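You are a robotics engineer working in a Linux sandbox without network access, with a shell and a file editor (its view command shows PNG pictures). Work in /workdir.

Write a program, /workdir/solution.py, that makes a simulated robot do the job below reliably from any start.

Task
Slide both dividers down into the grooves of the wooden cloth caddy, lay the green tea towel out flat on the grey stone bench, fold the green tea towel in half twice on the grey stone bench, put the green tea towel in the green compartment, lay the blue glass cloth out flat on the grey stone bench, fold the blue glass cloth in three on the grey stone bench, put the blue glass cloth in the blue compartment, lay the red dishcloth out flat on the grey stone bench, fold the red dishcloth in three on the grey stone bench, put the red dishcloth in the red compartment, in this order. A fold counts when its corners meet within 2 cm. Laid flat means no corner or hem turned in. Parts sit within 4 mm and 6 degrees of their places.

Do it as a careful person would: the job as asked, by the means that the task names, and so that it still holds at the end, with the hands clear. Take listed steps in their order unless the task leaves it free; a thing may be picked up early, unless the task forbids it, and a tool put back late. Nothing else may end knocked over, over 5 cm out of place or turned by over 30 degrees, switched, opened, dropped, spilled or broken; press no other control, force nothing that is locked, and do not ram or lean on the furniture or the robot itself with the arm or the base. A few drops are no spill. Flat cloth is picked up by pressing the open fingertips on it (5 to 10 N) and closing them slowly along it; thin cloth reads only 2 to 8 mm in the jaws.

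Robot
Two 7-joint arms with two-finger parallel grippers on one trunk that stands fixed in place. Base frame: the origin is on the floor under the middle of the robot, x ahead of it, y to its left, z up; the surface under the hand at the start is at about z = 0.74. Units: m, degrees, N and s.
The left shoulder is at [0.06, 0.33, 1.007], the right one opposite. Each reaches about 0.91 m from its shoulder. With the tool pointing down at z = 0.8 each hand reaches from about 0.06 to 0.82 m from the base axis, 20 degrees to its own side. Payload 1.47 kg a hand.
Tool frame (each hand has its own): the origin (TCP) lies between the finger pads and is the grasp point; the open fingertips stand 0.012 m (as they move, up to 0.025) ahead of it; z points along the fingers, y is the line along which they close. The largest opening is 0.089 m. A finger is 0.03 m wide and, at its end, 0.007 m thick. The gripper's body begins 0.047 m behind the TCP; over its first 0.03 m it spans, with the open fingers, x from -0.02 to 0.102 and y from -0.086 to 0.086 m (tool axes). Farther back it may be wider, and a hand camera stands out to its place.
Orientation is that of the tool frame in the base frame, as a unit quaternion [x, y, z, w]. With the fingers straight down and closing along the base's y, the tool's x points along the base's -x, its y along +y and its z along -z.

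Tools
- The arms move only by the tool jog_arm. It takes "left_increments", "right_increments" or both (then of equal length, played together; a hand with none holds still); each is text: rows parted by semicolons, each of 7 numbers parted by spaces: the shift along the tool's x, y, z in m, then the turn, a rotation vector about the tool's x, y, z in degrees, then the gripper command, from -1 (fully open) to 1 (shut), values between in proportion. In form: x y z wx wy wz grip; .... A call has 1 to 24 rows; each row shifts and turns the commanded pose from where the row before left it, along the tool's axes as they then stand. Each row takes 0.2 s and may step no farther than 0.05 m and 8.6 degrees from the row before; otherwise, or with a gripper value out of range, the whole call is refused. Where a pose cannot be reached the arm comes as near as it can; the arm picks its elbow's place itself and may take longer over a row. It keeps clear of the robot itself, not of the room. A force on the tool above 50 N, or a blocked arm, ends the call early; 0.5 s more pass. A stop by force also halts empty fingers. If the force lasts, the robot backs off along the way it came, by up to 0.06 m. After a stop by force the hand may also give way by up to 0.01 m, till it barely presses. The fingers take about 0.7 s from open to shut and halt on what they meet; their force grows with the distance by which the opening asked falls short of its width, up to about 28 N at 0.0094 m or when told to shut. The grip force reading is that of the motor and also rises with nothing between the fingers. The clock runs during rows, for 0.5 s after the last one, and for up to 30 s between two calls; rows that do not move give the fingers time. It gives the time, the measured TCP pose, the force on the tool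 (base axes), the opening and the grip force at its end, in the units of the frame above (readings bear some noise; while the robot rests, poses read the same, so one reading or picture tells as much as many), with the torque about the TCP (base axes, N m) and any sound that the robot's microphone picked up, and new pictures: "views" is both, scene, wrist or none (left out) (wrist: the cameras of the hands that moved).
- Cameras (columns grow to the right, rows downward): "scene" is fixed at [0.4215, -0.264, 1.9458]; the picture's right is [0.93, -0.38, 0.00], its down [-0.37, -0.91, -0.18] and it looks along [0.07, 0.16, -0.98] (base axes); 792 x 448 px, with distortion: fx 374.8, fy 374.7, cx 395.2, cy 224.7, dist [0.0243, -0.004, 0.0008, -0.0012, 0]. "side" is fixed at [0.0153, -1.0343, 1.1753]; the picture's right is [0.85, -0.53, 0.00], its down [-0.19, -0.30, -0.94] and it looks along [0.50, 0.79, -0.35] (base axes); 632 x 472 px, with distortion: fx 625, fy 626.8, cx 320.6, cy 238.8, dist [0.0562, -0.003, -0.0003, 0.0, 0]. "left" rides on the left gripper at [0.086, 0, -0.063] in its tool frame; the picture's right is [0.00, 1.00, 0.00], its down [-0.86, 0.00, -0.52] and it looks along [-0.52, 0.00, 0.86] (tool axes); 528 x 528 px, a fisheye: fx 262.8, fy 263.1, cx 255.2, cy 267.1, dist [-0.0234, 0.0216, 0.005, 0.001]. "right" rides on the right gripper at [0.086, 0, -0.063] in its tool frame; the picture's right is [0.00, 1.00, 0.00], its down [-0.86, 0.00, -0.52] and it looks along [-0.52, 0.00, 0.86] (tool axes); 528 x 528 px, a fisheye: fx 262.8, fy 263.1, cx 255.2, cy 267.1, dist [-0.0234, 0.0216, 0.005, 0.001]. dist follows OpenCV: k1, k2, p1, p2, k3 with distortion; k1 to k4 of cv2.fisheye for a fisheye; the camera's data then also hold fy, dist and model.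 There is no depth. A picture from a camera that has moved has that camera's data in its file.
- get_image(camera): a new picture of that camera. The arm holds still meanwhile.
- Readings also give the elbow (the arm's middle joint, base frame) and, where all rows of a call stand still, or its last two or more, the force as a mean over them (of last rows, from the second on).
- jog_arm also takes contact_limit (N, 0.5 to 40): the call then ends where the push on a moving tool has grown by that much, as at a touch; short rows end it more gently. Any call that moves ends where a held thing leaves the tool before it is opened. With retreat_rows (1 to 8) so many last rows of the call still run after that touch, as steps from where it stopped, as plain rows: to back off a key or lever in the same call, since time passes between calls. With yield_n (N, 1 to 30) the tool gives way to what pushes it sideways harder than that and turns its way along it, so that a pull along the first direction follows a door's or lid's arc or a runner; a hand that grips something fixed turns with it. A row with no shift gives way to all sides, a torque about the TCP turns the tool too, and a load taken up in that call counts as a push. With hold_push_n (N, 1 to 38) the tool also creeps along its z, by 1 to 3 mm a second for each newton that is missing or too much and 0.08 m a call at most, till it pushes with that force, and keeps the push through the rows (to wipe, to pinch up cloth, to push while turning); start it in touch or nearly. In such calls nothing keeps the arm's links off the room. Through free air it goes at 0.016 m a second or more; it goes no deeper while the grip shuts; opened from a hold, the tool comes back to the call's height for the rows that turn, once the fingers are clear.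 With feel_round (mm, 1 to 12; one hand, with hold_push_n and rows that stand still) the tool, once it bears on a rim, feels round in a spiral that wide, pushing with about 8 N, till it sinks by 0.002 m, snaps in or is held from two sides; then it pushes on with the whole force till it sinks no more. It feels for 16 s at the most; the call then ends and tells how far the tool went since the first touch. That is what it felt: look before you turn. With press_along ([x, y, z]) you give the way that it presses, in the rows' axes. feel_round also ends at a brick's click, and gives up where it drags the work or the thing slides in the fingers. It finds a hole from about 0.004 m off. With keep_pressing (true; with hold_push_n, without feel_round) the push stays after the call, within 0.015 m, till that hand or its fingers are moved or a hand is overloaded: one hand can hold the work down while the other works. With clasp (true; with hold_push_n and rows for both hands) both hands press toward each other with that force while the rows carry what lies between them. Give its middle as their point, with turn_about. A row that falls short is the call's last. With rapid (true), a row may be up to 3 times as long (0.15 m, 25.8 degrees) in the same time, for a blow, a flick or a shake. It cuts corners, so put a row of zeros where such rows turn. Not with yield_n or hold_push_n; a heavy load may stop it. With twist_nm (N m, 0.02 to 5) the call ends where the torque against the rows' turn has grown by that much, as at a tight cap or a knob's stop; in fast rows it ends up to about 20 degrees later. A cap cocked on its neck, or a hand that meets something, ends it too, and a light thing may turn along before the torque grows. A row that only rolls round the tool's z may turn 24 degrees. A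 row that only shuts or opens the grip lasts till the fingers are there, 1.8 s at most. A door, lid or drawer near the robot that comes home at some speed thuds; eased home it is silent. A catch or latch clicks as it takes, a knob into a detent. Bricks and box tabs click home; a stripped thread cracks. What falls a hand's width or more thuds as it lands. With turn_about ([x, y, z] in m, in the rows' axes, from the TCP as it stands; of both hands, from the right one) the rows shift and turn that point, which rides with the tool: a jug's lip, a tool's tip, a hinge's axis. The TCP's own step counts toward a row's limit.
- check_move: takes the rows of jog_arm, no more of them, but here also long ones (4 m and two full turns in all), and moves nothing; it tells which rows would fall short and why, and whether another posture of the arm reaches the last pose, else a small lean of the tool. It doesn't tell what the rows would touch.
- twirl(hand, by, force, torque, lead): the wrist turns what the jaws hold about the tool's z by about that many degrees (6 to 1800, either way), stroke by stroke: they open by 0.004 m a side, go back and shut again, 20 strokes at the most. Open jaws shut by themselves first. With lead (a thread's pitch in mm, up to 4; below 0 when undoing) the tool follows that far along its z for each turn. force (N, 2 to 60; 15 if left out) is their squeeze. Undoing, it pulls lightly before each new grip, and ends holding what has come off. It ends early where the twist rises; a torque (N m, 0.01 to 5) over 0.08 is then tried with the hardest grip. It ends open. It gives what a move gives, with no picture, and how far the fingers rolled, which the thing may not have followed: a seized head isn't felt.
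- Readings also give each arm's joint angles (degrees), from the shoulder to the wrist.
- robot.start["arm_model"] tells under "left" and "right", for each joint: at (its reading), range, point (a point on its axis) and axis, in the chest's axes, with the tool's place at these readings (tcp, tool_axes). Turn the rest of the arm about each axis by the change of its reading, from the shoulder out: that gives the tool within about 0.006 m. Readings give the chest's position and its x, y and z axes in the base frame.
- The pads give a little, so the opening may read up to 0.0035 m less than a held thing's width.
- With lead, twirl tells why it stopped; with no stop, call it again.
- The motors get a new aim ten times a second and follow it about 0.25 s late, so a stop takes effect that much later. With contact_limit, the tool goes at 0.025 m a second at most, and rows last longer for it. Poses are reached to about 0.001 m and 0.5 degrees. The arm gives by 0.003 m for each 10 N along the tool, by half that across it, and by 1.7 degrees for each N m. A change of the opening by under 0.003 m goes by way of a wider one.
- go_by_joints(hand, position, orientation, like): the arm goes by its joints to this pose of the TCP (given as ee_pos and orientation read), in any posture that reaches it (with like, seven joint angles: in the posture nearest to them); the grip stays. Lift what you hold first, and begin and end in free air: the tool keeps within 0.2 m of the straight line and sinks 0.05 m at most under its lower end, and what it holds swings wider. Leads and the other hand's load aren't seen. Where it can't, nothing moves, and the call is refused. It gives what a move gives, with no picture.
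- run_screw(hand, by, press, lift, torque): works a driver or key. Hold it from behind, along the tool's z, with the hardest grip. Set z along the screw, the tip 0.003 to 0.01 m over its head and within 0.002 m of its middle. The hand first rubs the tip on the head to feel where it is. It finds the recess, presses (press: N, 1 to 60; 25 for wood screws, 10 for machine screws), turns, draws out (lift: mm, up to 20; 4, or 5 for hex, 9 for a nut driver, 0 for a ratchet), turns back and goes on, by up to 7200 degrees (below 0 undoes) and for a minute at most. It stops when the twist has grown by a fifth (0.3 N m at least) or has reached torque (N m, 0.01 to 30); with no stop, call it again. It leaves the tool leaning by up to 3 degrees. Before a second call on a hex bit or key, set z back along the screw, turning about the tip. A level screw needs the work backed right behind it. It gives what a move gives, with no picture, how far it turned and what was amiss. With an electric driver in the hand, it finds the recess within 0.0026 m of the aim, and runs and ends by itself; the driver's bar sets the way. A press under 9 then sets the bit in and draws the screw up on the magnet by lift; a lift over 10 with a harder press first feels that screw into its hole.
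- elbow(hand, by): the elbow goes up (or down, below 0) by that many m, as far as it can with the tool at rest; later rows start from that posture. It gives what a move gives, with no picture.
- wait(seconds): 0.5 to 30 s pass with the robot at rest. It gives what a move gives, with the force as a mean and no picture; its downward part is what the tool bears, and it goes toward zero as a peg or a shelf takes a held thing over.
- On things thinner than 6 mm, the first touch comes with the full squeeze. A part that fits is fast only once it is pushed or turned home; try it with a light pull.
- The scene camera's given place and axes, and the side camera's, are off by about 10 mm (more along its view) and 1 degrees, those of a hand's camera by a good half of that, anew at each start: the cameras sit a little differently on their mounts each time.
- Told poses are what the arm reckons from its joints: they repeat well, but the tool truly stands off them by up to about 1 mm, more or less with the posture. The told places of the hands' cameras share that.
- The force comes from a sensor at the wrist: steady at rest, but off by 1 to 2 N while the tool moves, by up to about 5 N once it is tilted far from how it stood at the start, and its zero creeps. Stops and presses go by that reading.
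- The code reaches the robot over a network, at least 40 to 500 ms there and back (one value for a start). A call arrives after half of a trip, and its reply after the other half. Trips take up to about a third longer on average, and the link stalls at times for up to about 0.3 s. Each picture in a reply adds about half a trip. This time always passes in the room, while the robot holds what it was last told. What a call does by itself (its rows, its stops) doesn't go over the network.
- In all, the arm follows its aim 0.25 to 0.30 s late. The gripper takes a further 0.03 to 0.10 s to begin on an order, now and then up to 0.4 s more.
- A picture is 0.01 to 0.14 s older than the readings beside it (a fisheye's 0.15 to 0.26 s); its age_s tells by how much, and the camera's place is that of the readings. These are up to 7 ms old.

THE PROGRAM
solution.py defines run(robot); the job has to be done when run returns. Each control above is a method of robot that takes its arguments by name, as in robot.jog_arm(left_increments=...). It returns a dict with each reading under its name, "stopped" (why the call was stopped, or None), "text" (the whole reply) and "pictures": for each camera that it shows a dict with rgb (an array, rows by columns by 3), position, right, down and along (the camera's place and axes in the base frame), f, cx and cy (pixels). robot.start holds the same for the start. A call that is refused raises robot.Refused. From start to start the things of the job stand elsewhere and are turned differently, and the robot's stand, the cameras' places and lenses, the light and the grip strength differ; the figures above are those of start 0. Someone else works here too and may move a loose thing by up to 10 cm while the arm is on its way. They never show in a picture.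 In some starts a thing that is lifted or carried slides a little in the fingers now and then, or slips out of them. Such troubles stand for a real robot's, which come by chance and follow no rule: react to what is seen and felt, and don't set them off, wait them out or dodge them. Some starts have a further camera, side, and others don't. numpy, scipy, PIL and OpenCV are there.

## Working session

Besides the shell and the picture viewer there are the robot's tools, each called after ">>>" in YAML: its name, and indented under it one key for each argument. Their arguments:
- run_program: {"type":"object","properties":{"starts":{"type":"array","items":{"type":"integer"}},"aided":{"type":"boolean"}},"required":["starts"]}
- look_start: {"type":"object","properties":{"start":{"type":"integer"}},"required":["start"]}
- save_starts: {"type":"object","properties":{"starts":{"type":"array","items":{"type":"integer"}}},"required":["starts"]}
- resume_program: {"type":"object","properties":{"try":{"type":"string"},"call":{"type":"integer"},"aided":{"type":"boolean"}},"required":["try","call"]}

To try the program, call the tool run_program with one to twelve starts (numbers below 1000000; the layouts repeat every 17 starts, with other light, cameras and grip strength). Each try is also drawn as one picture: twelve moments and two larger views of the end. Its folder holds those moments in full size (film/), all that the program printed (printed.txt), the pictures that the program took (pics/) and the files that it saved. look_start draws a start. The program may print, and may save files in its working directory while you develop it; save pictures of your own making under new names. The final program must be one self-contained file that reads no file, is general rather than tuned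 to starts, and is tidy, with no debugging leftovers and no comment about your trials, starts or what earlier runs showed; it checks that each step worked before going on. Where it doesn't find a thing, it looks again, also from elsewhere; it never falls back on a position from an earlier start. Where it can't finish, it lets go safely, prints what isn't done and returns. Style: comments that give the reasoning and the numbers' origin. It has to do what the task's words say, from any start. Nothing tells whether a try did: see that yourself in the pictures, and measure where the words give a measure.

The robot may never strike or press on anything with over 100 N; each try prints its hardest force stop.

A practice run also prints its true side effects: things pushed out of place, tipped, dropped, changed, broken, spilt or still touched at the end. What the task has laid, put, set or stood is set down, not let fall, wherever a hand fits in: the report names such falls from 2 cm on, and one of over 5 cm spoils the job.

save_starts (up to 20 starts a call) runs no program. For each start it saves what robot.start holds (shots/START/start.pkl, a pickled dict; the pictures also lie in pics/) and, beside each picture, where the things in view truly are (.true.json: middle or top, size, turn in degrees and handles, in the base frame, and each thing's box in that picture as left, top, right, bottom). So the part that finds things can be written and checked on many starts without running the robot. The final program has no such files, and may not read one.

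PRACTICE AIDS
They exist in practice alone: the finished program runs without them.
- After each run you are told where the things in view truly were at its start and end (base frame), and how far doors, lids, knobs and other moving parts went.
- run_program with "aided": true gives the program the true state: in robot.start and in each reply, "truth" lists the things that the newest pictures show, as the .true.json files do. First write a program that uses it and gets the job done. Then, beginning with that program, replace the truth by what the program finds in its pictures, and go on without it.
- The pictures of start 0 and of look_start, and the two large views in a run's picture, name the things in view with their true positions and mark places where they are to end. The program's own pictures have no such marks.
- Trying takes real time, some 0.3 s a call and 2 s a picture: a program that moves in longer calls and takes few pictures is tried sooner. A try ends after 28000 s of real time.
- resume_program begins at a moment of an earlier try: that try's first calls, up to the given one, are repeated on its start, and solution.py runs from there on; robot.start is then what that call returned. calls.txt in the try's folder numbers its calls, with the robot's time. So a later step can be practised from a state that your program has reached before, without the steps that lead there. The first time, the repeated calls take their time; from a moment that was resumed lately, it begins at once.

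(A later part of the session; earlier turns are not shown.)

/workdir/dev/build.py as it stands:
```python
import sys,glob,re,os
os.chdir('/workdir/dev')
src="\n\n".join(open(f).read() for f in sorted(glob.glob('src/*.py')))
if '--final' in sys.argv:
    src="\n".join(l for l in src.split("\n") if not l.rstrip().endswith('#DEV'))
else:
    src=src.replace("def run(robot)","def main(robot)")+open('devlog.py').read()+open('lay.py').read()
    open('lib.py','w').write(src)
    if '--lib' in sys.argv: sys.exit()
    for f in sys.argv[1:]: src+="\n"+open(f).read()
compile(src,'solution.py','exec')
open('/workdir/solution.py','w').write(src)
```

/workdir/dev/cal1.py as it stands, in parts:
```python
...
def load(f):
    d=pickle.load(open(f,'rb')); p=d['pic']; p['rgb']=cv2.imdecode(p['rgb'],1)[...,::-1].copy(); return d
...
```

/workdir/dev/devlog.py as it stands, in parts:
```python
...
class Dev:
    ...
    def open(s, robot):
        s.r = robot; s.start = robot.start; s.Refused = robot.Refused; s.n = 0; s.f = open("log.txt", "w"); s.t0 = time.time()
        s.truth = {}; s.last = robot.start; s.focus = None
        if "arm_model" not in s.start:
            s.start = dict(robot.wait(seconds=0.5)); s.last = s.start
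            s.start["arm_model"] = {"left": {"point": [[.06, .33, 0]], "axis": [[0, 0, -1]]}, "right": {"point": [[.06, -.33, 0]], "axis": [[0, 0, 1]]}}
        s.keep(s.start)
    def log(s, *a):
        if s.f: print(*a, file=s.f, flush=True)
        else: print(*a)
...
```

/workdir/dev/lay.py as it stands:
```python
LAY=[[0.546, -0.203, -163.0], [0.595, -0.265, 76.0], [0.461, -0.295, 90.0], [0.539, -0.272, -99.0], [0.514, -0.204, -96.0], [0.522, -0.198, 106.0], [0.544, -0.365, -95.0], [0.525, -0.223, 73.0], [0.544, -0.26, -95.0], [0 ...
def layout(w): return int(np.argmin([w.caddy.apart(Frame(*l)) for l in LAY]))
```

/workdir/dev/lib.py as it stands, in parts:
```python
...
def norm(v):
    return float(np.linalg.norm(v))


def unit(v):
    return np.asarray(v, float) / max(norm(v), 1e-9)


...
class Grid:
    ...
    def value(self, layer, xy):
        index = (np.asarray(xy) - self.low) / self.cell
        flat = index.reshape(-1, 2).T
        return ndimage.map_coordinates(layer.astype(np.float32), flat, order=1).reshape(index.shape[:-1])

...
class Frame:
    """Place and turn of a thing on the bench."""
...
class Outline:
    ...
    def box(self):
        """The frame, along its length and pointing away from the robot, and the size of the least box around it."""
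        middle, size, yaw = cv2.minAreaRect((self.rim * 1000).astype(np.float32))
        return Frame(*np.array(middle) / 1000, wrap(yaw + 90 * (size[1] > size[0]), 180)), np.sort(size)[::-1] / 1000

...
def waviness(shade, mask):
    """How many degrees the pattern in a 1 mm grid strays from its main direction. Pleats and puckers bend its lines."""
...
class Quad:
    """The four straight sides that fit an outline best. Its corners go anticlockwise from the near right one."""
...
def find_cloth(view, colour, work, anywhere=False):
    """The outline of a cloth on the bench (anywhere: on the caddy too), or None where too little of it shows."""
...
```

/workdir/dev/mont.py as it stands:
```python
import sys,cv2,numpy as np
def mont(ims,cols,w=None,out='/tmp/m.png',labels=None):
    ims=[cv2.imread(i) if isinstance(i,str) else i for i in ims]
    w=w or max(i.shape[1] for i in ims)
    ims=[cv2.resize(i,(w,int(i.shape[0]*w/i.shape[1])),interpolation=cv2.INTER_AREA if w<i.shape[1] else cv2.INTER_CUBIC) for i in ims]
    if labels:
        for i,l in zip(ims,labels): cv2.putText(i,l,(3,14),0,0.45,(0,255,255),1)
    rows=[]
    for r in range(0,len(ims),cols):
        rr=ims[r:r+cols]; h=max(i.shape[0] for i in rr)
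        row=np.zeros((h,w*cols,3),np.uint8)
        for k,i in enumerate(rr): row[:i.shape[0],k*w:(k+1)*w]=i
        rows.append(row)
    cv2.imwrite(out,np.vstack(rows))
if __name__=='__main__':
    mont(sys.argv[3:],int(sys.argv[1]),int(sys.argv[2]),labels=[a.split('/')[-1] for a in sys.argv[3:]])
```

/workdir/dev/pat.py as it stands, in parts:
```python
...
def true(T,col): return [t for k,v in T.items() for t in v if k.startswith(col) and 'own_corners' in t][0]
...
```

View /tmp/m.png

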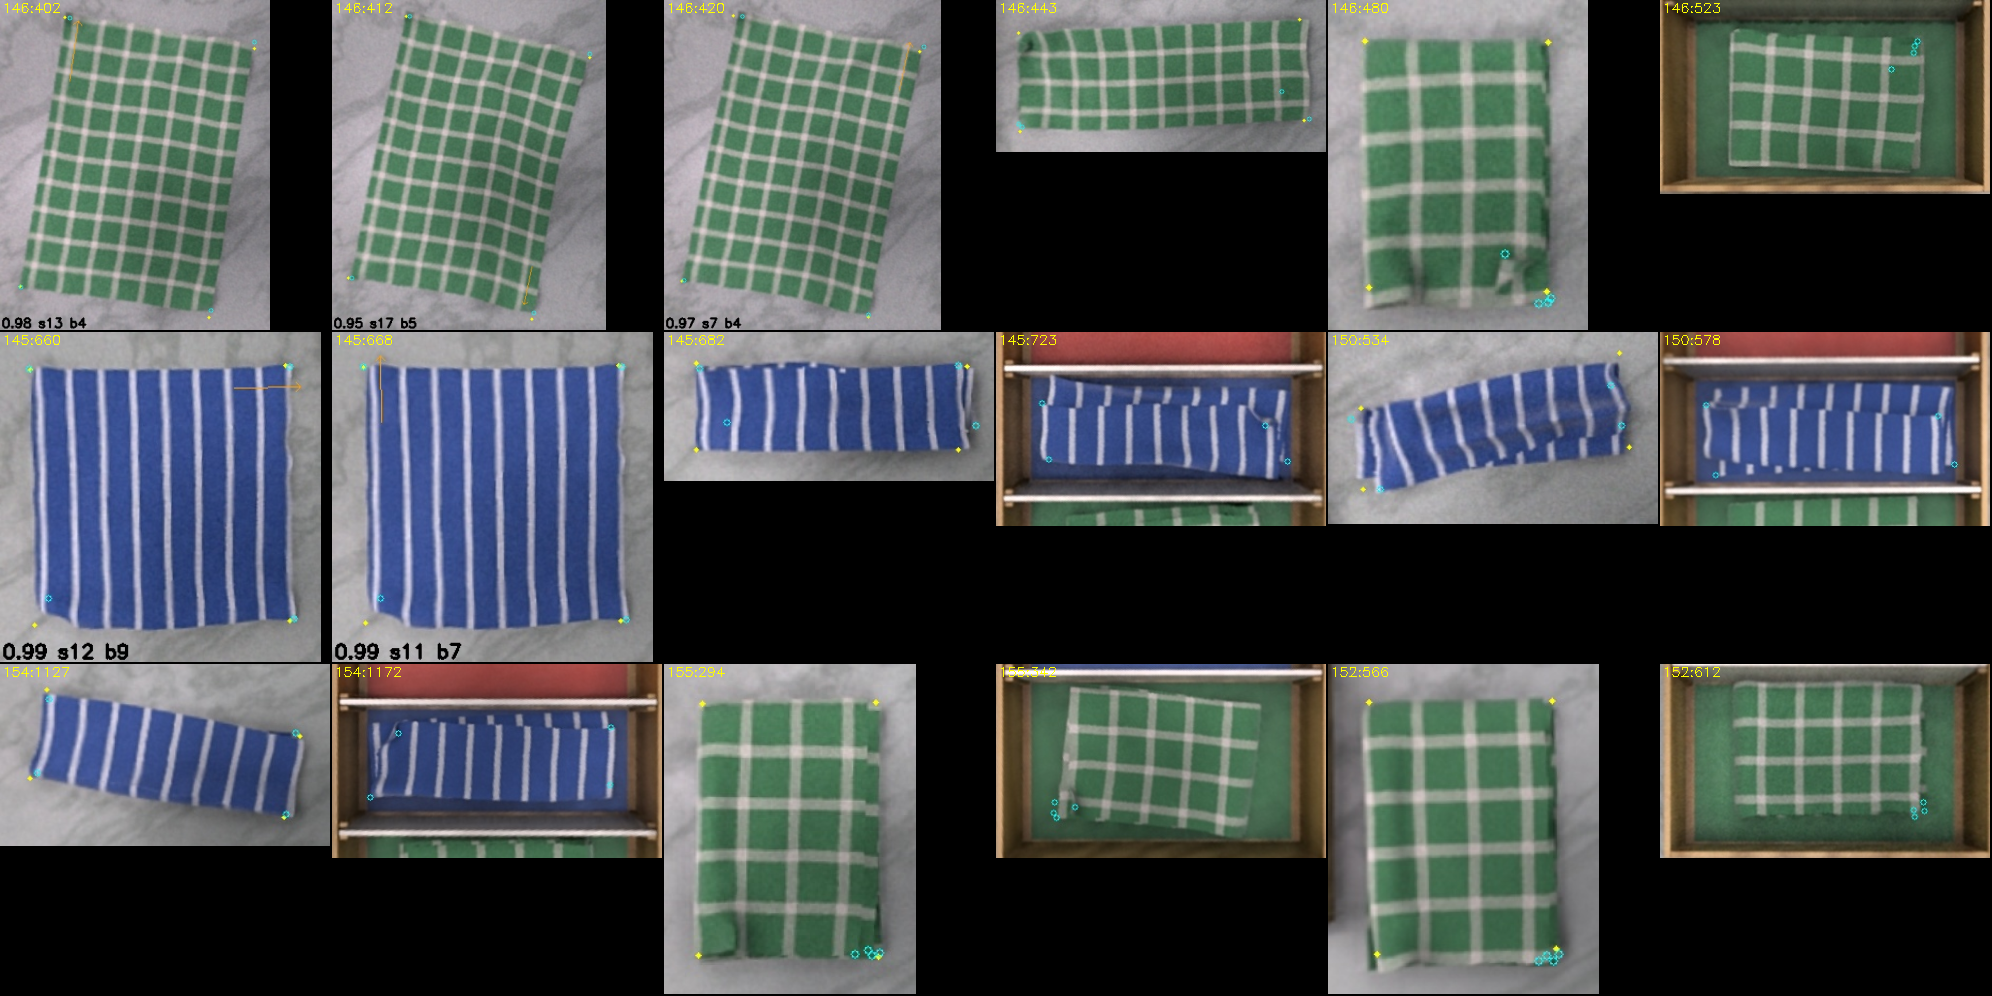

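```bash
cd /workdir/dev; cat tools.py | head -50; cat f1f.py | head -40; cat zt.py | head -30; nproc
```

```text
import sys,glob,pickle,json
sys.path.insert(0,'/workdir/dev')
from lib import *
from mont import mont
def loadp(f):
    d=pickle.load(open(f,'rb')); d['pic']['rgb']=cv2.imdecode(d['pic']['rgb'],1)[...,::-1].copy(); return d
def start(s): return pickle.load(open(f'/workdir/shots/{s}/start.pkl','rb'))
def truth(s):
    T={}
    for f in glob.glob(f'/workdir/shots/{s}/pics/*.true.json'):
        for t in json.load(open(f))['things']:
            L=T.setdefault(t['name'],[]); t.pop('box',None)
            if t not in L: L.append(t)
    return T
def bgr(a): return np.ascontiguousarray(np.clip(a,0,255).astype(np.uint8)[...,::-1])
from pat import *
import sys,re
class W: pass
def work(d):
    L=open(d+'/log.txt').read(); w=W(); w.front,w.back,w.left_wall=map(float,re.findall(r'^bench (\S+) (\S+) (\S+)',L,re.M)[-1]); w.caddy=Frame(0.5,-0.9,0); w.tray=None
    return w
def ragged(o,corner,a,b,size=0.06):
    s=np.arange(0.002,size,0.001); xy=corner+s[:,None,None]*a+s[None,:,None]*b
    shade=ndimage.map_coordinates(o.dye,np.moveaxis((xy-o.grid.low)/o.grid.cell,-1,0),order=1); shade/=np.percentile(shade,75)
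    slope=np.gradient(shade,axis=0)+1j*np.gradient(shade,axis=1)
    sv=np.linalg.svd(shade,compute_uv=False)
    lum=ndimage.map_coordinates(cv2.GaussianBlur(o.rgb[...,1],(0,0),1.0),np.moveaxis((xy-o.grid.low)/o.grid.cell,-1,0),order=1); med=np.median(lum[shade>0.8])
    return norm(sv[1:])/sv[0]*100, norm(sv[3:])/sv[0]*100,100*(np.abs(slope)**2*np.sin(2*np.angle(slope))**2).sum()/(np.abs(slope)**2).sum(), 100*np.maximum(1-lum/med-0.1,0).mean()*10
rows=[]
for d in sorted(sum((glob.glob(f'../runs/{r}_start*') for r in sys.argv[1:]),[])):
    for f in glob.glob(d+f'/d*g_fold384*.jpg'):
        n=f.split('/')[-1][1:5]; v,T=load(f'{d}/p{n}_left.pkl'); C=np.array(true(T,'green')['own_corners']); k=np.argsort(C[:,1]); o=find_cloth(v,'green',work(d)); q=Quad(o); c=q.corners
        ex=np.abs(o.box()[1]-[0.384,0.135]).max(); taper=np.abs(np.subtract(*q.lengths.reshape(2,2))).max(); wv=waviness(o.dye,o.mask)
        F=[[round(100*raggedness(o,c[i],c[j],c[l]))] for i,j,l in ((0,1,3),(3,2,0))]; miss=[1000*norm(C[i[0],:2]-C[i[1],:2]) for i in (k[:2],k[2:])]
        bl=[1000*norm(c[i]-o.nearest(c[i])) for i in (0,3)]
        rows.append((max(miss),d[-3:],np.round(miss).tolist(),'ex %.0f tap %.0f wav %.0f'%(ex*1000,taper*1000,wv),'blunt',np.round(bl).tolist(),'|',*[np.round(x,1).tolist() for x in np.array(F).T]))
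for r in sorted(rows,key=lambda r:-r[0]): print(*r[1:])
import sys,glob,re,numpy as np
def unit(v): return v/np.linalg.norm(v)
for d in sorted(sum((glob.glob(f'../runs/{r}_start*') for r in sys.argv[1:]),[])):
    seq=None
    for l in open(d+'/log.txt'):
        m=re.match(r'STATE \d+ (\w+) t',l)
        if m: col=m[1]
        m=re.match(r"RESULT (\d+) (\S+) (\[.*?\]) z (\[.*?\]) (.*) C (\[\[.*\]\])",l)
        if m and len(eval(m[3]))==4:
            C=np.column_stack([eval(m[6]),eval(m[4])])
            if m[2].startswith('fold'): seq=[('Z',C)]
            elif seq and m[2]=='slid': seq.append(('sl',C))
            elif seq and m[2]=='stowed':
                seq.append(('S',C)); C0=seq[0][1]; P=[(0,1),(3,2)] if np.linalg.norm(C0[0]-C0[1])<np.linalg.norm(C0[0]-C0[3]) else [(0,3),(1,2)]
                T=[c for k,c in seq if k=='t']
                if T and T[0][P[0][0],0]>T[0][P[1][0],0]: P=P[::-1]
                print(d[9:].replace('start',''),col[0],*[f"{k}:"+'/'.join(str(round(np.linalg.norm(c[a]-c[b]))) for a,b in P) for k,c in seq],g); seq=None
        m=re.match(r'TRACK .* (\[\[.*\]\])',l)
        if m and seq: seq.append(('t',np.array(eval(m[1]))))
        m=re.match(r'SCOOP (\d\S+)',l)
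        if m: g=m[1]
2
```

```bash
cd /workdir/dev; python3 - <<'E'
import glob,re,pickle,numpy as np
rows=[]
for d in sorted(glob.glob('../runs/04[0-49]_start*')):
    try: L=open(d+'/log.txt').read().split('\n')
    except: continue
    for l in L:
        m=re.match(r'STATE (\d+) (\w+) t\d+ fill ([\d.]+) true ([\d.]+) short (\[.*?\]) blunt (\[.*?\])( FLAT)?',l)
        if m and float(m[3])>=.96 and max(eval(m[5]))<=16 and max(eval(m[6]))<=9:
            try: P=pickle.load(open(f'{d}/p{int(m[1]):04d}_left.pkl','rb'))
            except: continue
            T=[t for k,v in P['truth'].items() for t in v if k.startswith(m[2]) and 'own_corners' in t]
            if not T: continue
            C=np.array(T[0]['own_corners']); S=np.linalg.norm(C-np.roll(C,1,axis=0),axis=1)
            full=np.where(S>.33,.39,.27) if m[2]=='green' else .24
            s,b=np.array(eval(m[5])),np.array(eval(m[6]))
            comb=(np.maximum(s,np.roll(s,1))+b).max()
            rows.append((round(1000*(full-S).max()),d[8:],m[1],m[2][0],m[3],s.max(),b.max(),comb,bool(m[7])))
print(len(rows),sum(r[-1] for r in rows))
print('FLAT worst'); [print(r) for r in sorted(r for r in rows if r[-1])[-14:]]
print('not flat but true ok', sum(r[0]<=10 for r in rows if not r[-1]), 'of', sum(not r[-1] for r in rows))
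import collections
for lo,hi in ((0,8),(9,10),(11,12),(13,14),(15,16)):
    print('short',lo,hi,[(b,f"{sum(r[0]>15 for r in rows if lo<=r[5]<=hi and r[6]==b)}/{sum(1 for r in rows if lo<=r[5]<=hi and r[6]==b)}") for b in range(2,10)])
E
```

```text
209 111
FLAT worst
(12, '049_start144', '990', 'r', '0.99', np.int64(9), np.int64(3), np.int64(12), True)
(13, '043_start123', '190', 'g', '0.98', np.int64(8), np.int64(5), np.int64(11), True)
(13, '043_start129', '401', 'r', '0.97', np.int64(12), np.int64(3), np.int64(13), True)
(13, '044_start133', '561', 'r', '0.99', np.int64(11), np.int64(4), np.int64(15), True)
(13, '044_start136', '829', 'r', '0.98', np.int64(10), np.int64(3), np.int64(13), True)
(13, '044_start138', '1586', 'r', '0.98', np.int64(10), np.int64(7), np.int64(16), True)
(13, '044_start139', '1331', 'r', '0.98', np.int64(11), np.int64(6), np.int64(14), True)
(13, '049_start152', '480', 'g', '0.97', np.int64(8), np.int64(7), np.int64(8), True)
(14, '044_start139', '883', 'g', '0.99', np.int64(4), np.int64(7), np.int64(11), True)
(14, '049_start144', '675', 'b', '0.98', np.int64(7), np.int64(6), np.int64(13), True)
(14, '049_start151', '848', 'r', '0.97', np.int64(6), np.int64(7), np.int64(13), True)
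(15, '044_start140', '257', 'g', '0.97', np.int64(9), np.int64(4), np.int64(13), True)
(18, '049_start154', '965', 'b', '0.97', np.int64(11), np.int64(5), np.int64(16), True)
(22, '049_start145', '668', 'b', '0.99', np.int64(11), np.int64(7), np.int64(18), True)
not flat but true ok 56 of 98
short 0 8 [(2, '0/8'), (3, '0/8'), (4, '0/13'), (5, '0/16'), (6, '0/6'), (7, '0/8'), (8, '0/7'), (9, '0/6')]
short 9 10 [(2, '0/4'), (3, '0/8'), (4, '0/5'), (5, '0/7'), (6, '0/3'), (7, '0/3'), (8, '0/2'), (9, '0/0')]
short 11 12 [(2, '2/11'), (3, '0/7'), (4, '0/4'), (5, '1/5'), (6, '0/5'), (7, '1/3'), (8, '0/3'), (9, '1/5')]
short 13 14 [(2, '5/10'), (3, '3/9'), (4, '0/3'), (5, '1/6'), (6, '0/1'), (7, '1/2'), (8, '2/2'), (9, '1/1')]
short 15 16 [(2, '1/6'), (3, '0/4'), (4, '0/2'), (5, '0/4'), (6, '1/1'), (7, '0/2'), (8, '2/3'), (9, '0/1')]
```

```bash
cd /workdir/dev; python3 build.py --lib; head -12 pat.py | cut -c1-220; cat > r2.py <<'E'
from pat import *
import sys,re
class W: pass
def work(d):
    L=open(d+'/log.txt').read(); w=W(); w.front,w.back,w.left_wall=map(float,re.findall(r'^bench (\S+) (\S+) (\S+)',L,re.M)[-1]); w.caddy=Frame(0.5,-0.9,0); w.tray=None
    return w
def rag(o,corner,a,b,lo,hi):
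    steps=np.arange(lo,hi,0.001)[:,None]; rows,columns=(steps*unit(p-corner) for p in (a,b))
    s=np.linalg.svd(o.grid.value(o.dye,corner+rows[:,None]+columns),compute_uv=False); return round(100*norm(s[1:])/s[0])
rows=[]
for d in sorted(sum((glob.glob(f'../runs/{r}_start*') for r in sys.argv[1:]),[])):
    for f in glob.glob(d+f'/d*g_fold192*.jpg'):
        n=f.split('/')[-1][1:5]; v,T=load(f'{d}/p{n}_left.pkl'); C=np.array(true(T,'green')['own_corners']); o=find_cloth(v,'green',work(d)); q=Quad(o); c=q.corners
        i=np.linalg.norm(c-C[:,:2].mean(axis=0),axis=1).argmin()
        D=lambda C:round(1000*np.linalg.norm(C[:,None]-C,axis=-1).max())
        ex=np.abs(o.box()[1]-[0.192,0.135]).max(); taper=np.abs(np.subtract(*q.lengths.reshape(2,2))).max()
        rows.append((D(C[:,:2]),D(C),d[-3:],n,'ex %.0f tap %.0f wav %.1f'%(ex*1000,taper*1000,waviness(o.dye,o.mask)),[rag(o,c[i],c[i-1],c[(i+1)%4],*r) for r in((.002,.06),(.008,.05),(.012,.05))]))
for r in sorted(rows,reverse=True): print(*r)
E
python3 r2.py 043 044 049
```

```text
from lib import *
import glob
def load(f):
    d=pickle.load(open(f,'rb')); d['pic']['rgb']=cv2.imdecode(d['pic']['rgb'],1)[...,::-1].copy(); cam=f.split('_')[-1][:-4]
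    return View(balanced(d['pic']),d['mount'][cam]),d['truth']
def true(T,col): return [t for k,v in T.items() for t in v if k.startswith(col) and 'own_corners' in t][0]
if __name__=='__main__':
    ims=[]
    for f,col in (('026_start62/p0197','red'),('026_start71/p0171','red'),('026_start69/p0145','blue'),('026_start63/p0150','green'),('013_start60/p0114','green')):
        v,T=load(f'../runs/{f}_left.pkl'); C=np.array(true(T,col)['own_corners']); L=[norm(C[i]-C[(i+1)%4]) for i in range(4)]; print(col,mm(L))
        a,b=(np.arange(-10,n+10,0.5)/n for n in (round(500*(L[0]+L[2])),round(500*(L[1]+L[3])))); a,b=a[:,None,None],b[None,:,None]
        P=C[0]*(1-a)*(1-b)+C[1]*a*(1-b)+C[2]*a*b+C[3]*(1-a)*b; P[...,2]=.742
74 74 141 0985 ex 5 tap 13 wav 8.4 [18, 13, 12]
48 52 146 0480 ex 2 tap 4 wav 8.1 [24, 29, 27]
45 46 140 0333 ex 5 tap 16 wav 6.7 [31, 31, 29]
30 34 141 0610 ex 5 tap 5 wav 6.7 [12, 10, 9]
29 32 139 0950 ex 2 tap 2 wav 3.8 [8, 7, 7]
28 28 123 0268 ex 7 tap 4 wav 3.7 [9, 7, 7]
23 25 143 0695 ex 8 tap 5 wav 6.3 [25, 17, 13]
20 21 144 0369 ex 4 tap 3 wav 5.9 [13, 12, 12]
19 20 155 0294 ex 5 tap 5 wav 9.7 [15, 15, 13]
17 22 140 0767 ex 8 tap 12 wav 6.1 [17, 15, 16]
16 19 152 0566 ex 6 tap 0 wav 3.7 [7, 7, 7]
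16 19 151 0304 ex 4 tap 3 wav 5.2 [9, 9, 9]
16 17 148 0283 ex 2 tap 6 wav 5.7 [9, 7, 7]
15 24 137 0345 ex 9 tap 7 wav 7.1 [17, 12, 12]
15 24 124 0495 ex 4 tap 6 wav 16.7 [17, 15, 13]
15 16 132 0339 ex 7 tap 5 wav 4.7 [15, 10, 9]
14 21 128 0613 ex 8 tap 9 wav 6.4 [19, 12, 12]
14 20 125 0621 ex 3 tap 9 wav 5.5 [21, 12, 11]
14 16 145 0218 ex 3 tap 6 wav 10.0 [14, 12, 9]
13 25 136 0293 ex 4 tap 9 wav 4.4 [14, 11, 11]
13 20 131 0334 ex 7 tap 4 wav 4.5 [17, 10, 6]
13 16 142 1040 ex 3 tap 4 wav 4.2 [14, 10, 9]
12 12 138 0392 ex 7 tap 5 wav 3.8 [7, 7, 7]
11 15 147 0250 ex 6 tap 4 wav 6.3 [16, 9, 7]
11 14 121 0449 ex 5 tap 14 wav 5.5 [12, 9, 9]
10 21 154 0508 ex 6 tap 1 wav 6.0 [13, 14, 13]
10 13 153 0725 ex 8 tap 11 wav 7.2 [16, 12, 12]
9 14 141 1230 ex 1 tap 7 wav 3.6 [14, 11, 10]
8 10 150 0268 ex 7 tap 3 wav 3.9 [10, 9, 9]
8 10 134 0263 ex 4 tap 5 wav 6.7 [10, 8, 8]
7 9 133 0226 ex 7 tap 4 wav 5.2 [7, 7, 7]
```

```bash
cd /workdir/dev; cat > r3.py <<'E'
import sys,re,glob,cv2,numpy as np
from lib import *
rows=[]
for d in sorted(sum((glob.glob(f'../runs/{r}_start*') for r in sys.argv[1:]),[])):
    L=open(d+'/log.txt').read()
    for m in re.finditer(r'WHITE \d+ (\[\[.*\]\])\nRESULT (\d+) stowed (\[.*?\]) z (\[.*?\]).* C (\[\[.*\]\]) (\S+)\nWAVY (\d+)',L):
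        f=glob.glob(f'{d}/d{int(m[2]):04d}_*_stowed.jpg')[0]; col={'g':'green','b':'blue','r':'red'}[f[-12]]
        im=cv2.imread(f); v=eval(m[3])
        bad=max(v) if col=='green' else max(abs(v[0]-78),abs(v[1]-78),abs(v[2]),abs(v[3]))
        rows.append((col[0]!='g',-bad,im,f"{d[-3:]} {max(v) if col=='green' else str(v).replace(' ','')} w{m[7]}"))
ims=[]
for g in (False,True):
  for r in sorted((r for r in rows if r[0]==g),key=lambda r:r[:2])[:18]:
    im=r[2].copy(); cv2.putText(im,r[3],(2,14),0,.5,(0,255,255),1); ims.append(im)
cv2.imwrite('/tmp/m.png',np.vstack([np.hstack(ims[i:i+6]) for i in range(0,len(ims),6)])); print(len(rows),sum(r[0] for r in rows))
E
python3 r3.py 044 049; python3 g4.py 049 | cut -c1-250
```

```text
57 34
143 741 fold1 0,-3,0 0,3,5 4,2,8 -13,-11,18 | slid 0,-3,0 0,3,5 3,1,8 -15,-10,18 | stowe 0,-5,20 0,5,19 9,5,18 3,-5,0
144 414 fold1 -1,4,4 1,-4,0 -7,-15,12 -7,-1,5 | slid -1,4,4 1,-4,0 -7,-16,11 -8,-1,5 | stowe 1,3,1 -1,-3,6 1,-13,0 -3,1,0
145 260 fold1 1,-6,0 -1,6,2 -3,6,6 -12,-2,9 | slid 0,-6,0 0,6,1 -2,7,6 -12,-1,8 | stowe 0,-6,6 0,6,3 0,3,1 -2,-5,0
146 523 fold1 0,-3,0 0,3,0 -3,5,3 -36,-28,20 | slid 1,-3,0 -1,3,0 -4,4,3 -36,-30,20 | stowe 0,-3,29 0,3,28 3,8,20 -23,-20,0
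147 292 fold1 1,-4,0 -1,4,0 6,5,0 -4,3,10 | slid 1,-4,0 -1,4,0 6,5,0 -4,3,10 | stowe 0,-3,11 0,3,9 13,2,7 6,3,0
148 328 fold1 1,-5,0 -1,5,0 -4,10,6 -11,2,8 | slid 0,-5,0 0,5,0 -4,10,5 -11,2,7 | stowe 0,-4,5 0,4,4 -1,8,2 -3,0,0
150 313 fold1 1,-3,0 -1,3,0 2,2,8 -4,-2,8 | slid 1,-3,0 -1,3,0 1,2,7 -5,-1,8 | stowe 0,-1,10 0,1,9 6,0,1 3,-3,0
151 348 fold1 1,2,9 -1,-2,0 -10,-8,16 -15,2,10 | slid 1,2,9 -1,-2,0 -9,-6,16 -15,2,9 | stowe 4,0,8 -4,0,12 -1,-6,0 -6,0,2
152 612 fold1 0,-5,1 0,5,10 -5,9,10 -4,0,19 | slid 0,-5,1 0,5,11 -6,10,10 -6,1,19 | stowe 0,-4,1 0,4,12 -9,11,10 -10,4,19
153 773 fold1 2,-2,0 -2,2,1 7,2,10 0,-2,11 | slid 2,-2,0 -2,2,1 6,1,10 0,-2,11 | stowe 1,-1,0 -1,1,0 1,1,14 -6,0,13
154 552 fold1 0,2,5 0,-2,0 -2,-7,20 1,0,7 | slid -1,2,5 1,-2,0 -1,-9,19 2,0,7 | stowe 2,1,4 -2,-1,7 6,-9,0 6,0,3
155 342 fold1 1,4,3 -1,-4,0 2,-14,9 3,-1,9 | slid 1,4,2 -1,-4,0 1,-13,9 3,-1,9 | stowe 9,6,6 -9,-6,26 11,-10,0 12,1,1
```

View /tmp/m.png

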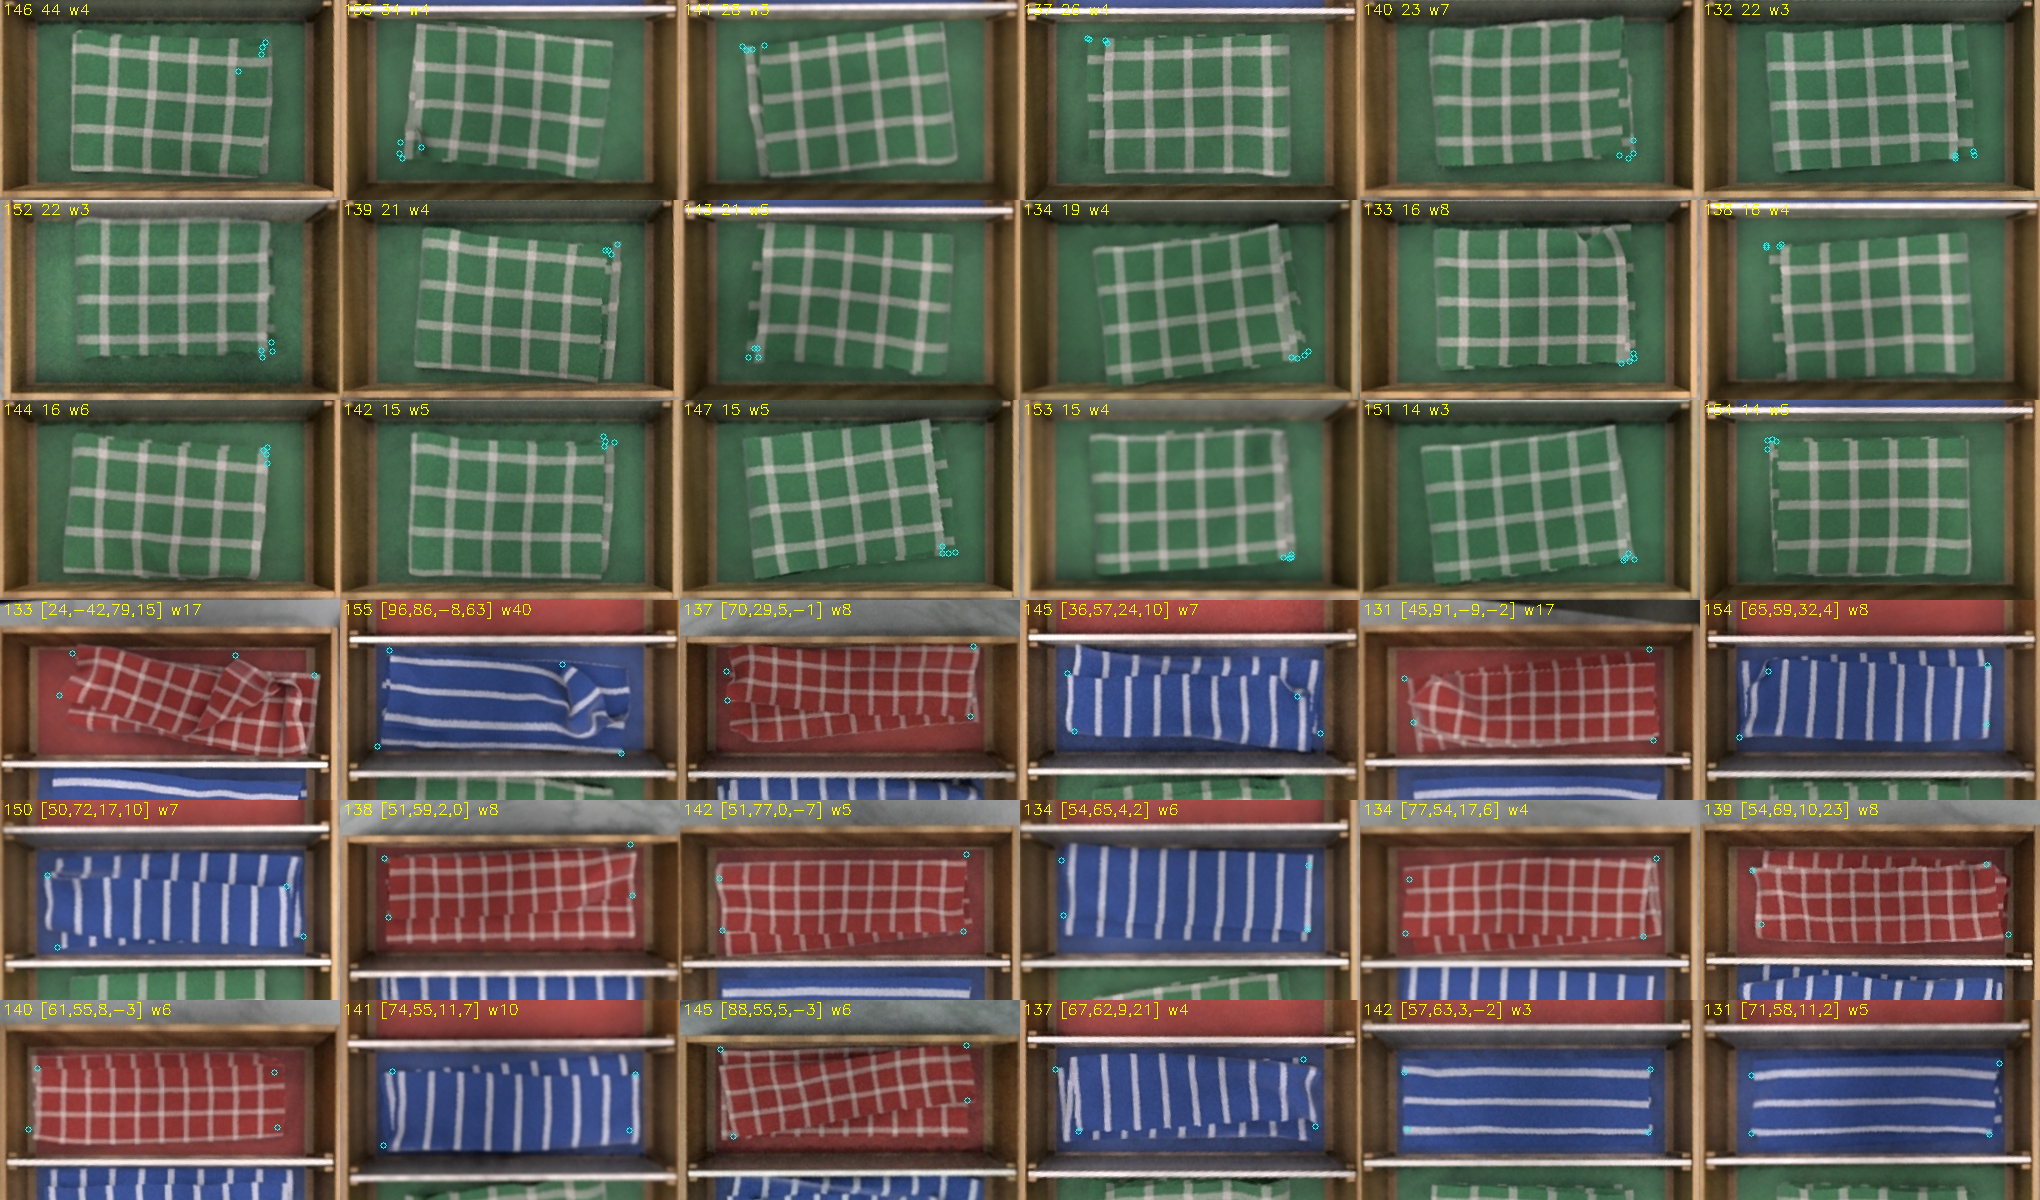

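```bash
cd /workdir/dev; cat > r4.py <<'E'
import sys,re,glob,cv2,numpy as np
ims=[]
for d in sorted(glob.glob(f'../runs/049_start*')):
    L=open(d+'/log.txt').read()
    for m in re.finditer(r'RESULT (\d+) (stowed|fold23\w+) (\[.*?\]) z (\[.*?\])',L):
        v=eval(m[3])
        if len(v)!=4: continue
        im=cv2.imread(glob.glob(f'{d}/d{int(m[1]):04d}_*_{m[2]}.jpg')[0])
        if m[2]=='stowed': im=im[25:175,15:325]
        c=np.zeros((165,315,3),np.uint8); im=im[:165,:315]; c[:im.shape[0],:im.shape[1]]=im
        cv2.putText(c,f"{d[-3:]} {v[:2]} z{max(eval(m[4]))}",(2,14),0,.5,(0,255,255),1); ims.append((m[2]!='stowed',-v[0]-v[1],c))
ims=[r[2] for r in sorted(ims,key=lambda r:r[:2])]
while len(ims)%6: ims.append(np.zeros_like(ims[0]))
cv2.imwrite('/tmp/m.png',np.vstack([np.hstack(ims[i:i+6]) for i in range(0,len(ims),6)]))
E
python3 r4.py
```

```text
(no output)
```

View /tmp/m.png

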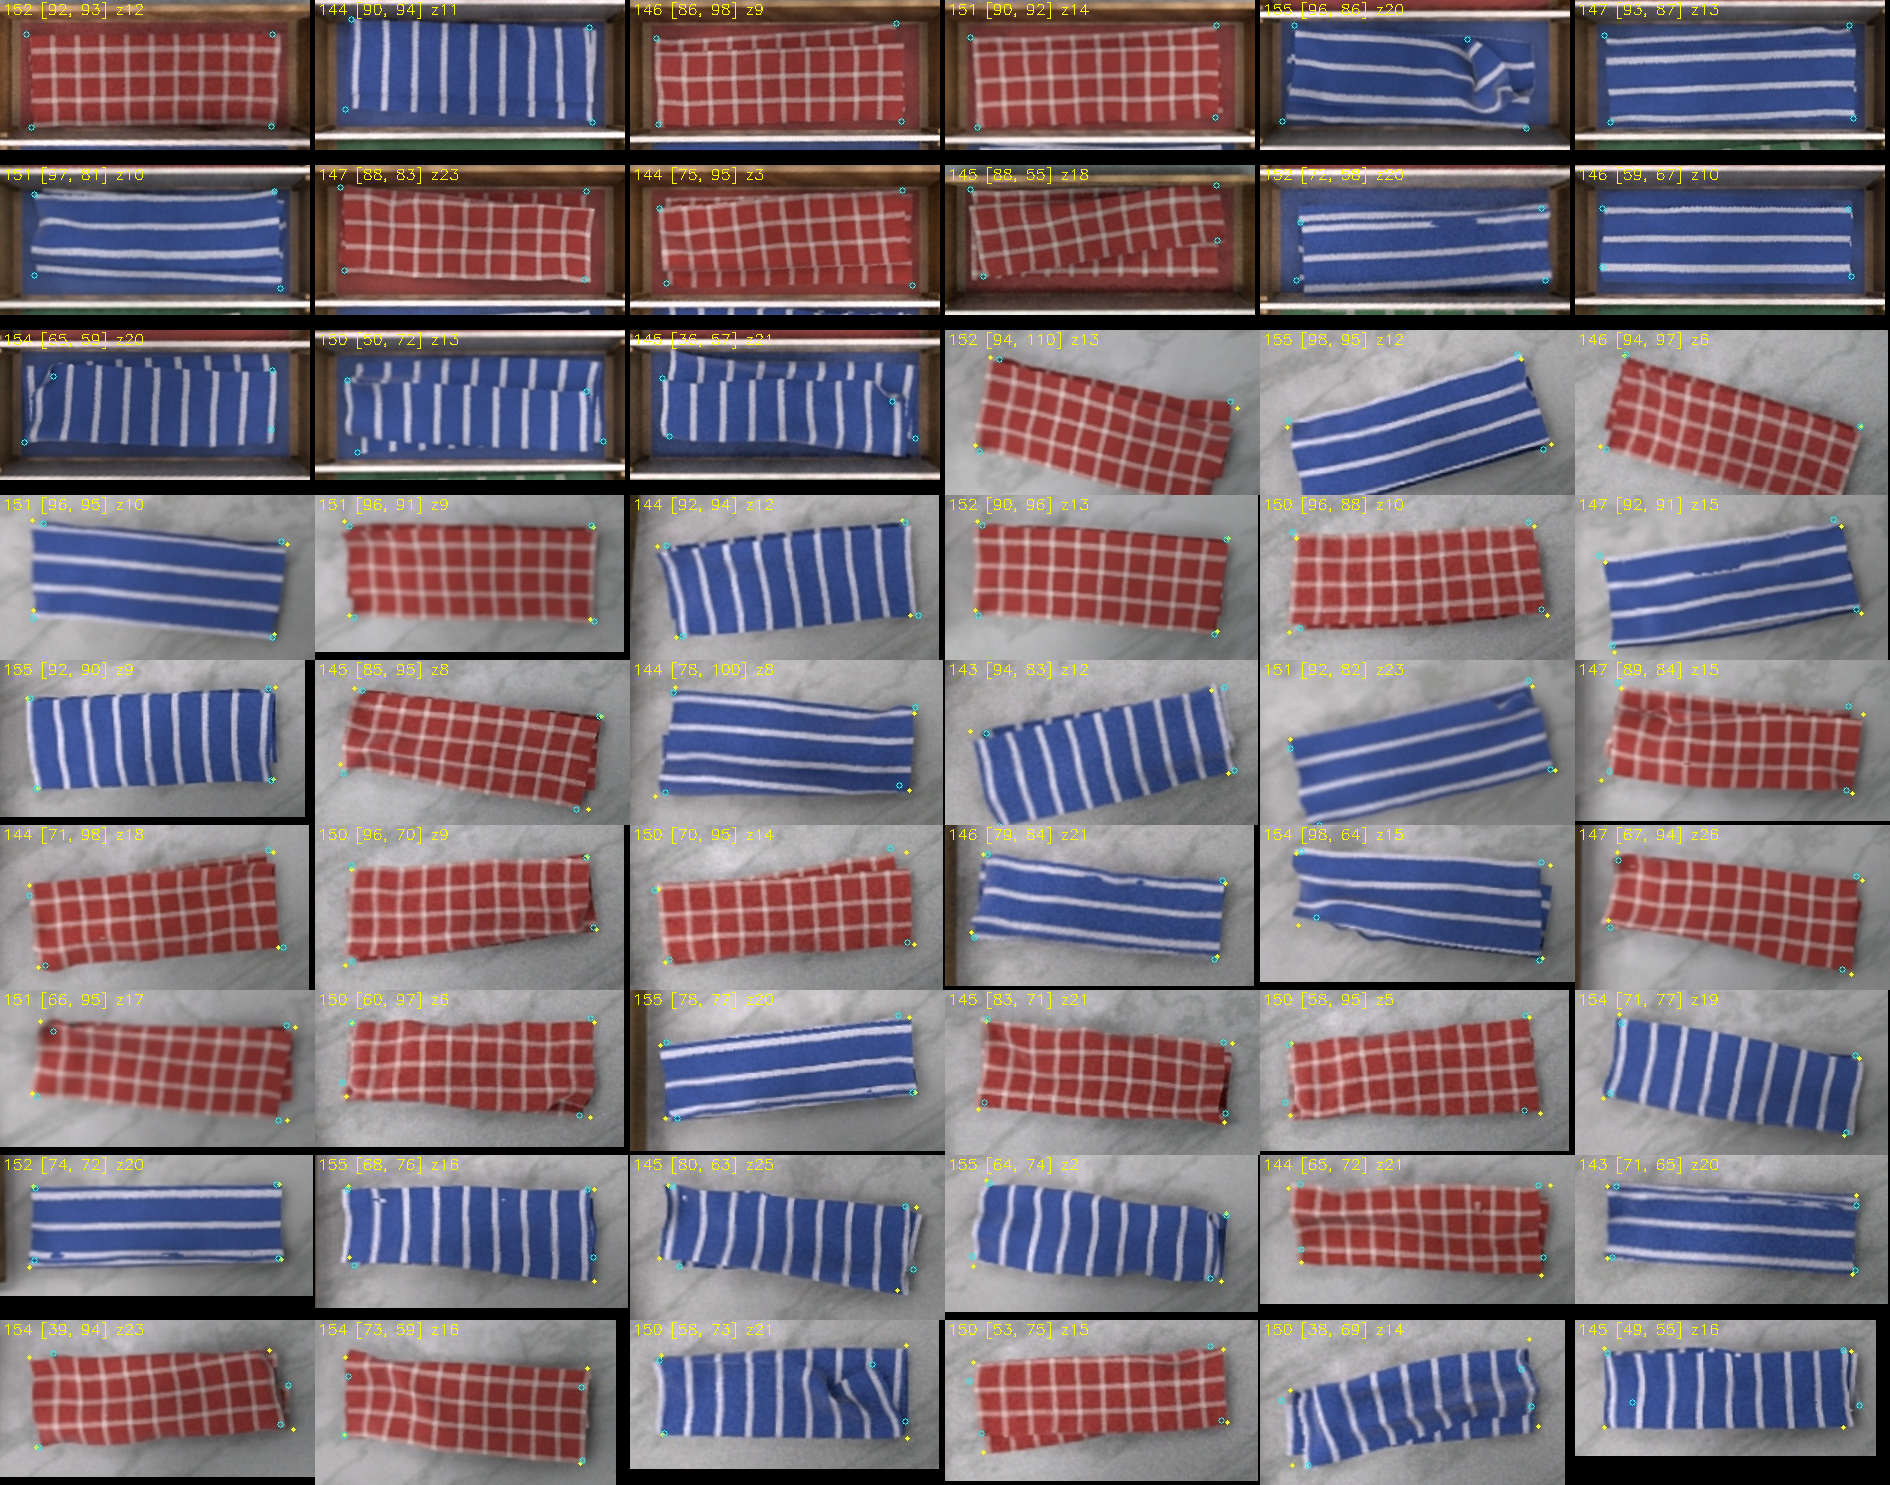

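```bash
cd /workdir/dev; python3 - <<'E'
import glob,re,pickle,numpy as np
S=[];tops=[]
for d in sorted(glob.glob('../runs/04[1349]_start*')):
    try: L=open(d+'/log.txt').read()
    except: continue
    for m in re.finditer(r'^STATE (\d+) (blue|red) t\d+ fill ([\d.]+)',L,re.M):
        if .5<float(m[3])<.97:
            try: P=pickle.load(open(f'{d}/p{int(m[1]):04d}_left.pkl','rb'))
            except: continue
            T=[t for k,v in P['truth'].items() for t in v if k.startswith(m[2]) and 'own_corners' in t]
            if not T: continue
            C=np.array(T[0]['own_corners'])[:,:2]; s=1000*np.linalg.norm(C-np.roll(C,1,axis=0),axis=1)
            for i in (0,1):
                if min(s[i],s[i+2])>232 and abs(s[1-i]-s[3-i])<7 and s[1-i]<228: S.append((round((s[1-i]+s[3-i])/2),round(float(m[3])*239),round(1000*(T[0]['top_z']-.74))))
    if d[8:11] in('044','049'):
      for m in re.finditer(r'^RESULT (\d+) (fold23\w+|stowed) (\[.*?\]) z (\[.*?\])',L,re.M):
        v=eval(m[3])
        if len(v)==4 and abs(v[0]-v[1])<11:
            P=pickle.load(open(glob.glob(f'{d}/p{int(m[1]):04d}_*.pkl')[0],'rb')); col=glob.glob(f'{d}/d{int(m[1]):04d}_*_{m[2]}.jpg')[0].split('/')[-1][6]
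            T=[t for k,x in P['truth'].items() for t in x if k.startswith(col) and 'own_corners' in t]
            if T: tops.append((m[2][0],(v[0]+v[1])//2,round(1000*(T[0]['top_z']-(.74 if m[2][0]=='f' else .745)))))
print(*sorted(S)); print(*sorted(tops))
E
```

```text
(87, 158, 11) (120, 155, 33) (177, 210, 16) (177, 210, 17) (180, 210, 17) (223, 215, 19) (226, 229, 14) (227, 229, 16) (228, 229, 21)
('f', 52, 22) ('f', 60, 23) ('f', 60, 29) ('f', 62, 24) ('f', 65, 18) ('f', 65, 22) ('f', 67, 18) ('f', 67, 21) ('f', 67, 23) ('f', 67, 25) ('f', 67, 27) ('f', 67, 30) ('f', 68, 23) ('f', 68, 24) ('f', 68, 26) ('f', 68, 30) ('f', 69, 18) ('f', 69, 23) ('f', 69, 32) ('f', 71, 34) ('f', 72, 24) ('f', 73, 21) ('f', 73, 30) ('f', 74, 23) ('f', 77, 25) ('f', 77, 25) ('f', 81, 29) ('f', 86, 36) ('f', 87, 24) ('f', 90, 20) ('f', 90, 24) ('f', 91, 20) ('f', 91, 22) ('f', 92, 21) ('f', 93, 15) ('f', 93, 22) ('f', 93, 22) ('f', 95, 17) ('f', 95, 19) ('f', 96, 18) ('s', 55, 24) ('s', 58, 29) ('s', 60, 14) ('s', 61, 15) ('s', 62, 11) ('s', 62, 21) ('s', 63, 15) ('s', 64, 21) ('s', 66, 19) ('s', 66, 23) ('s', 81, 21) ('s', 85, 24) ('s', 88, 22) ('s', 90, 14) ('s', 91, 15) ('s', 91, 33) ('s', 92, 13) ('s', 92, 14)
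```

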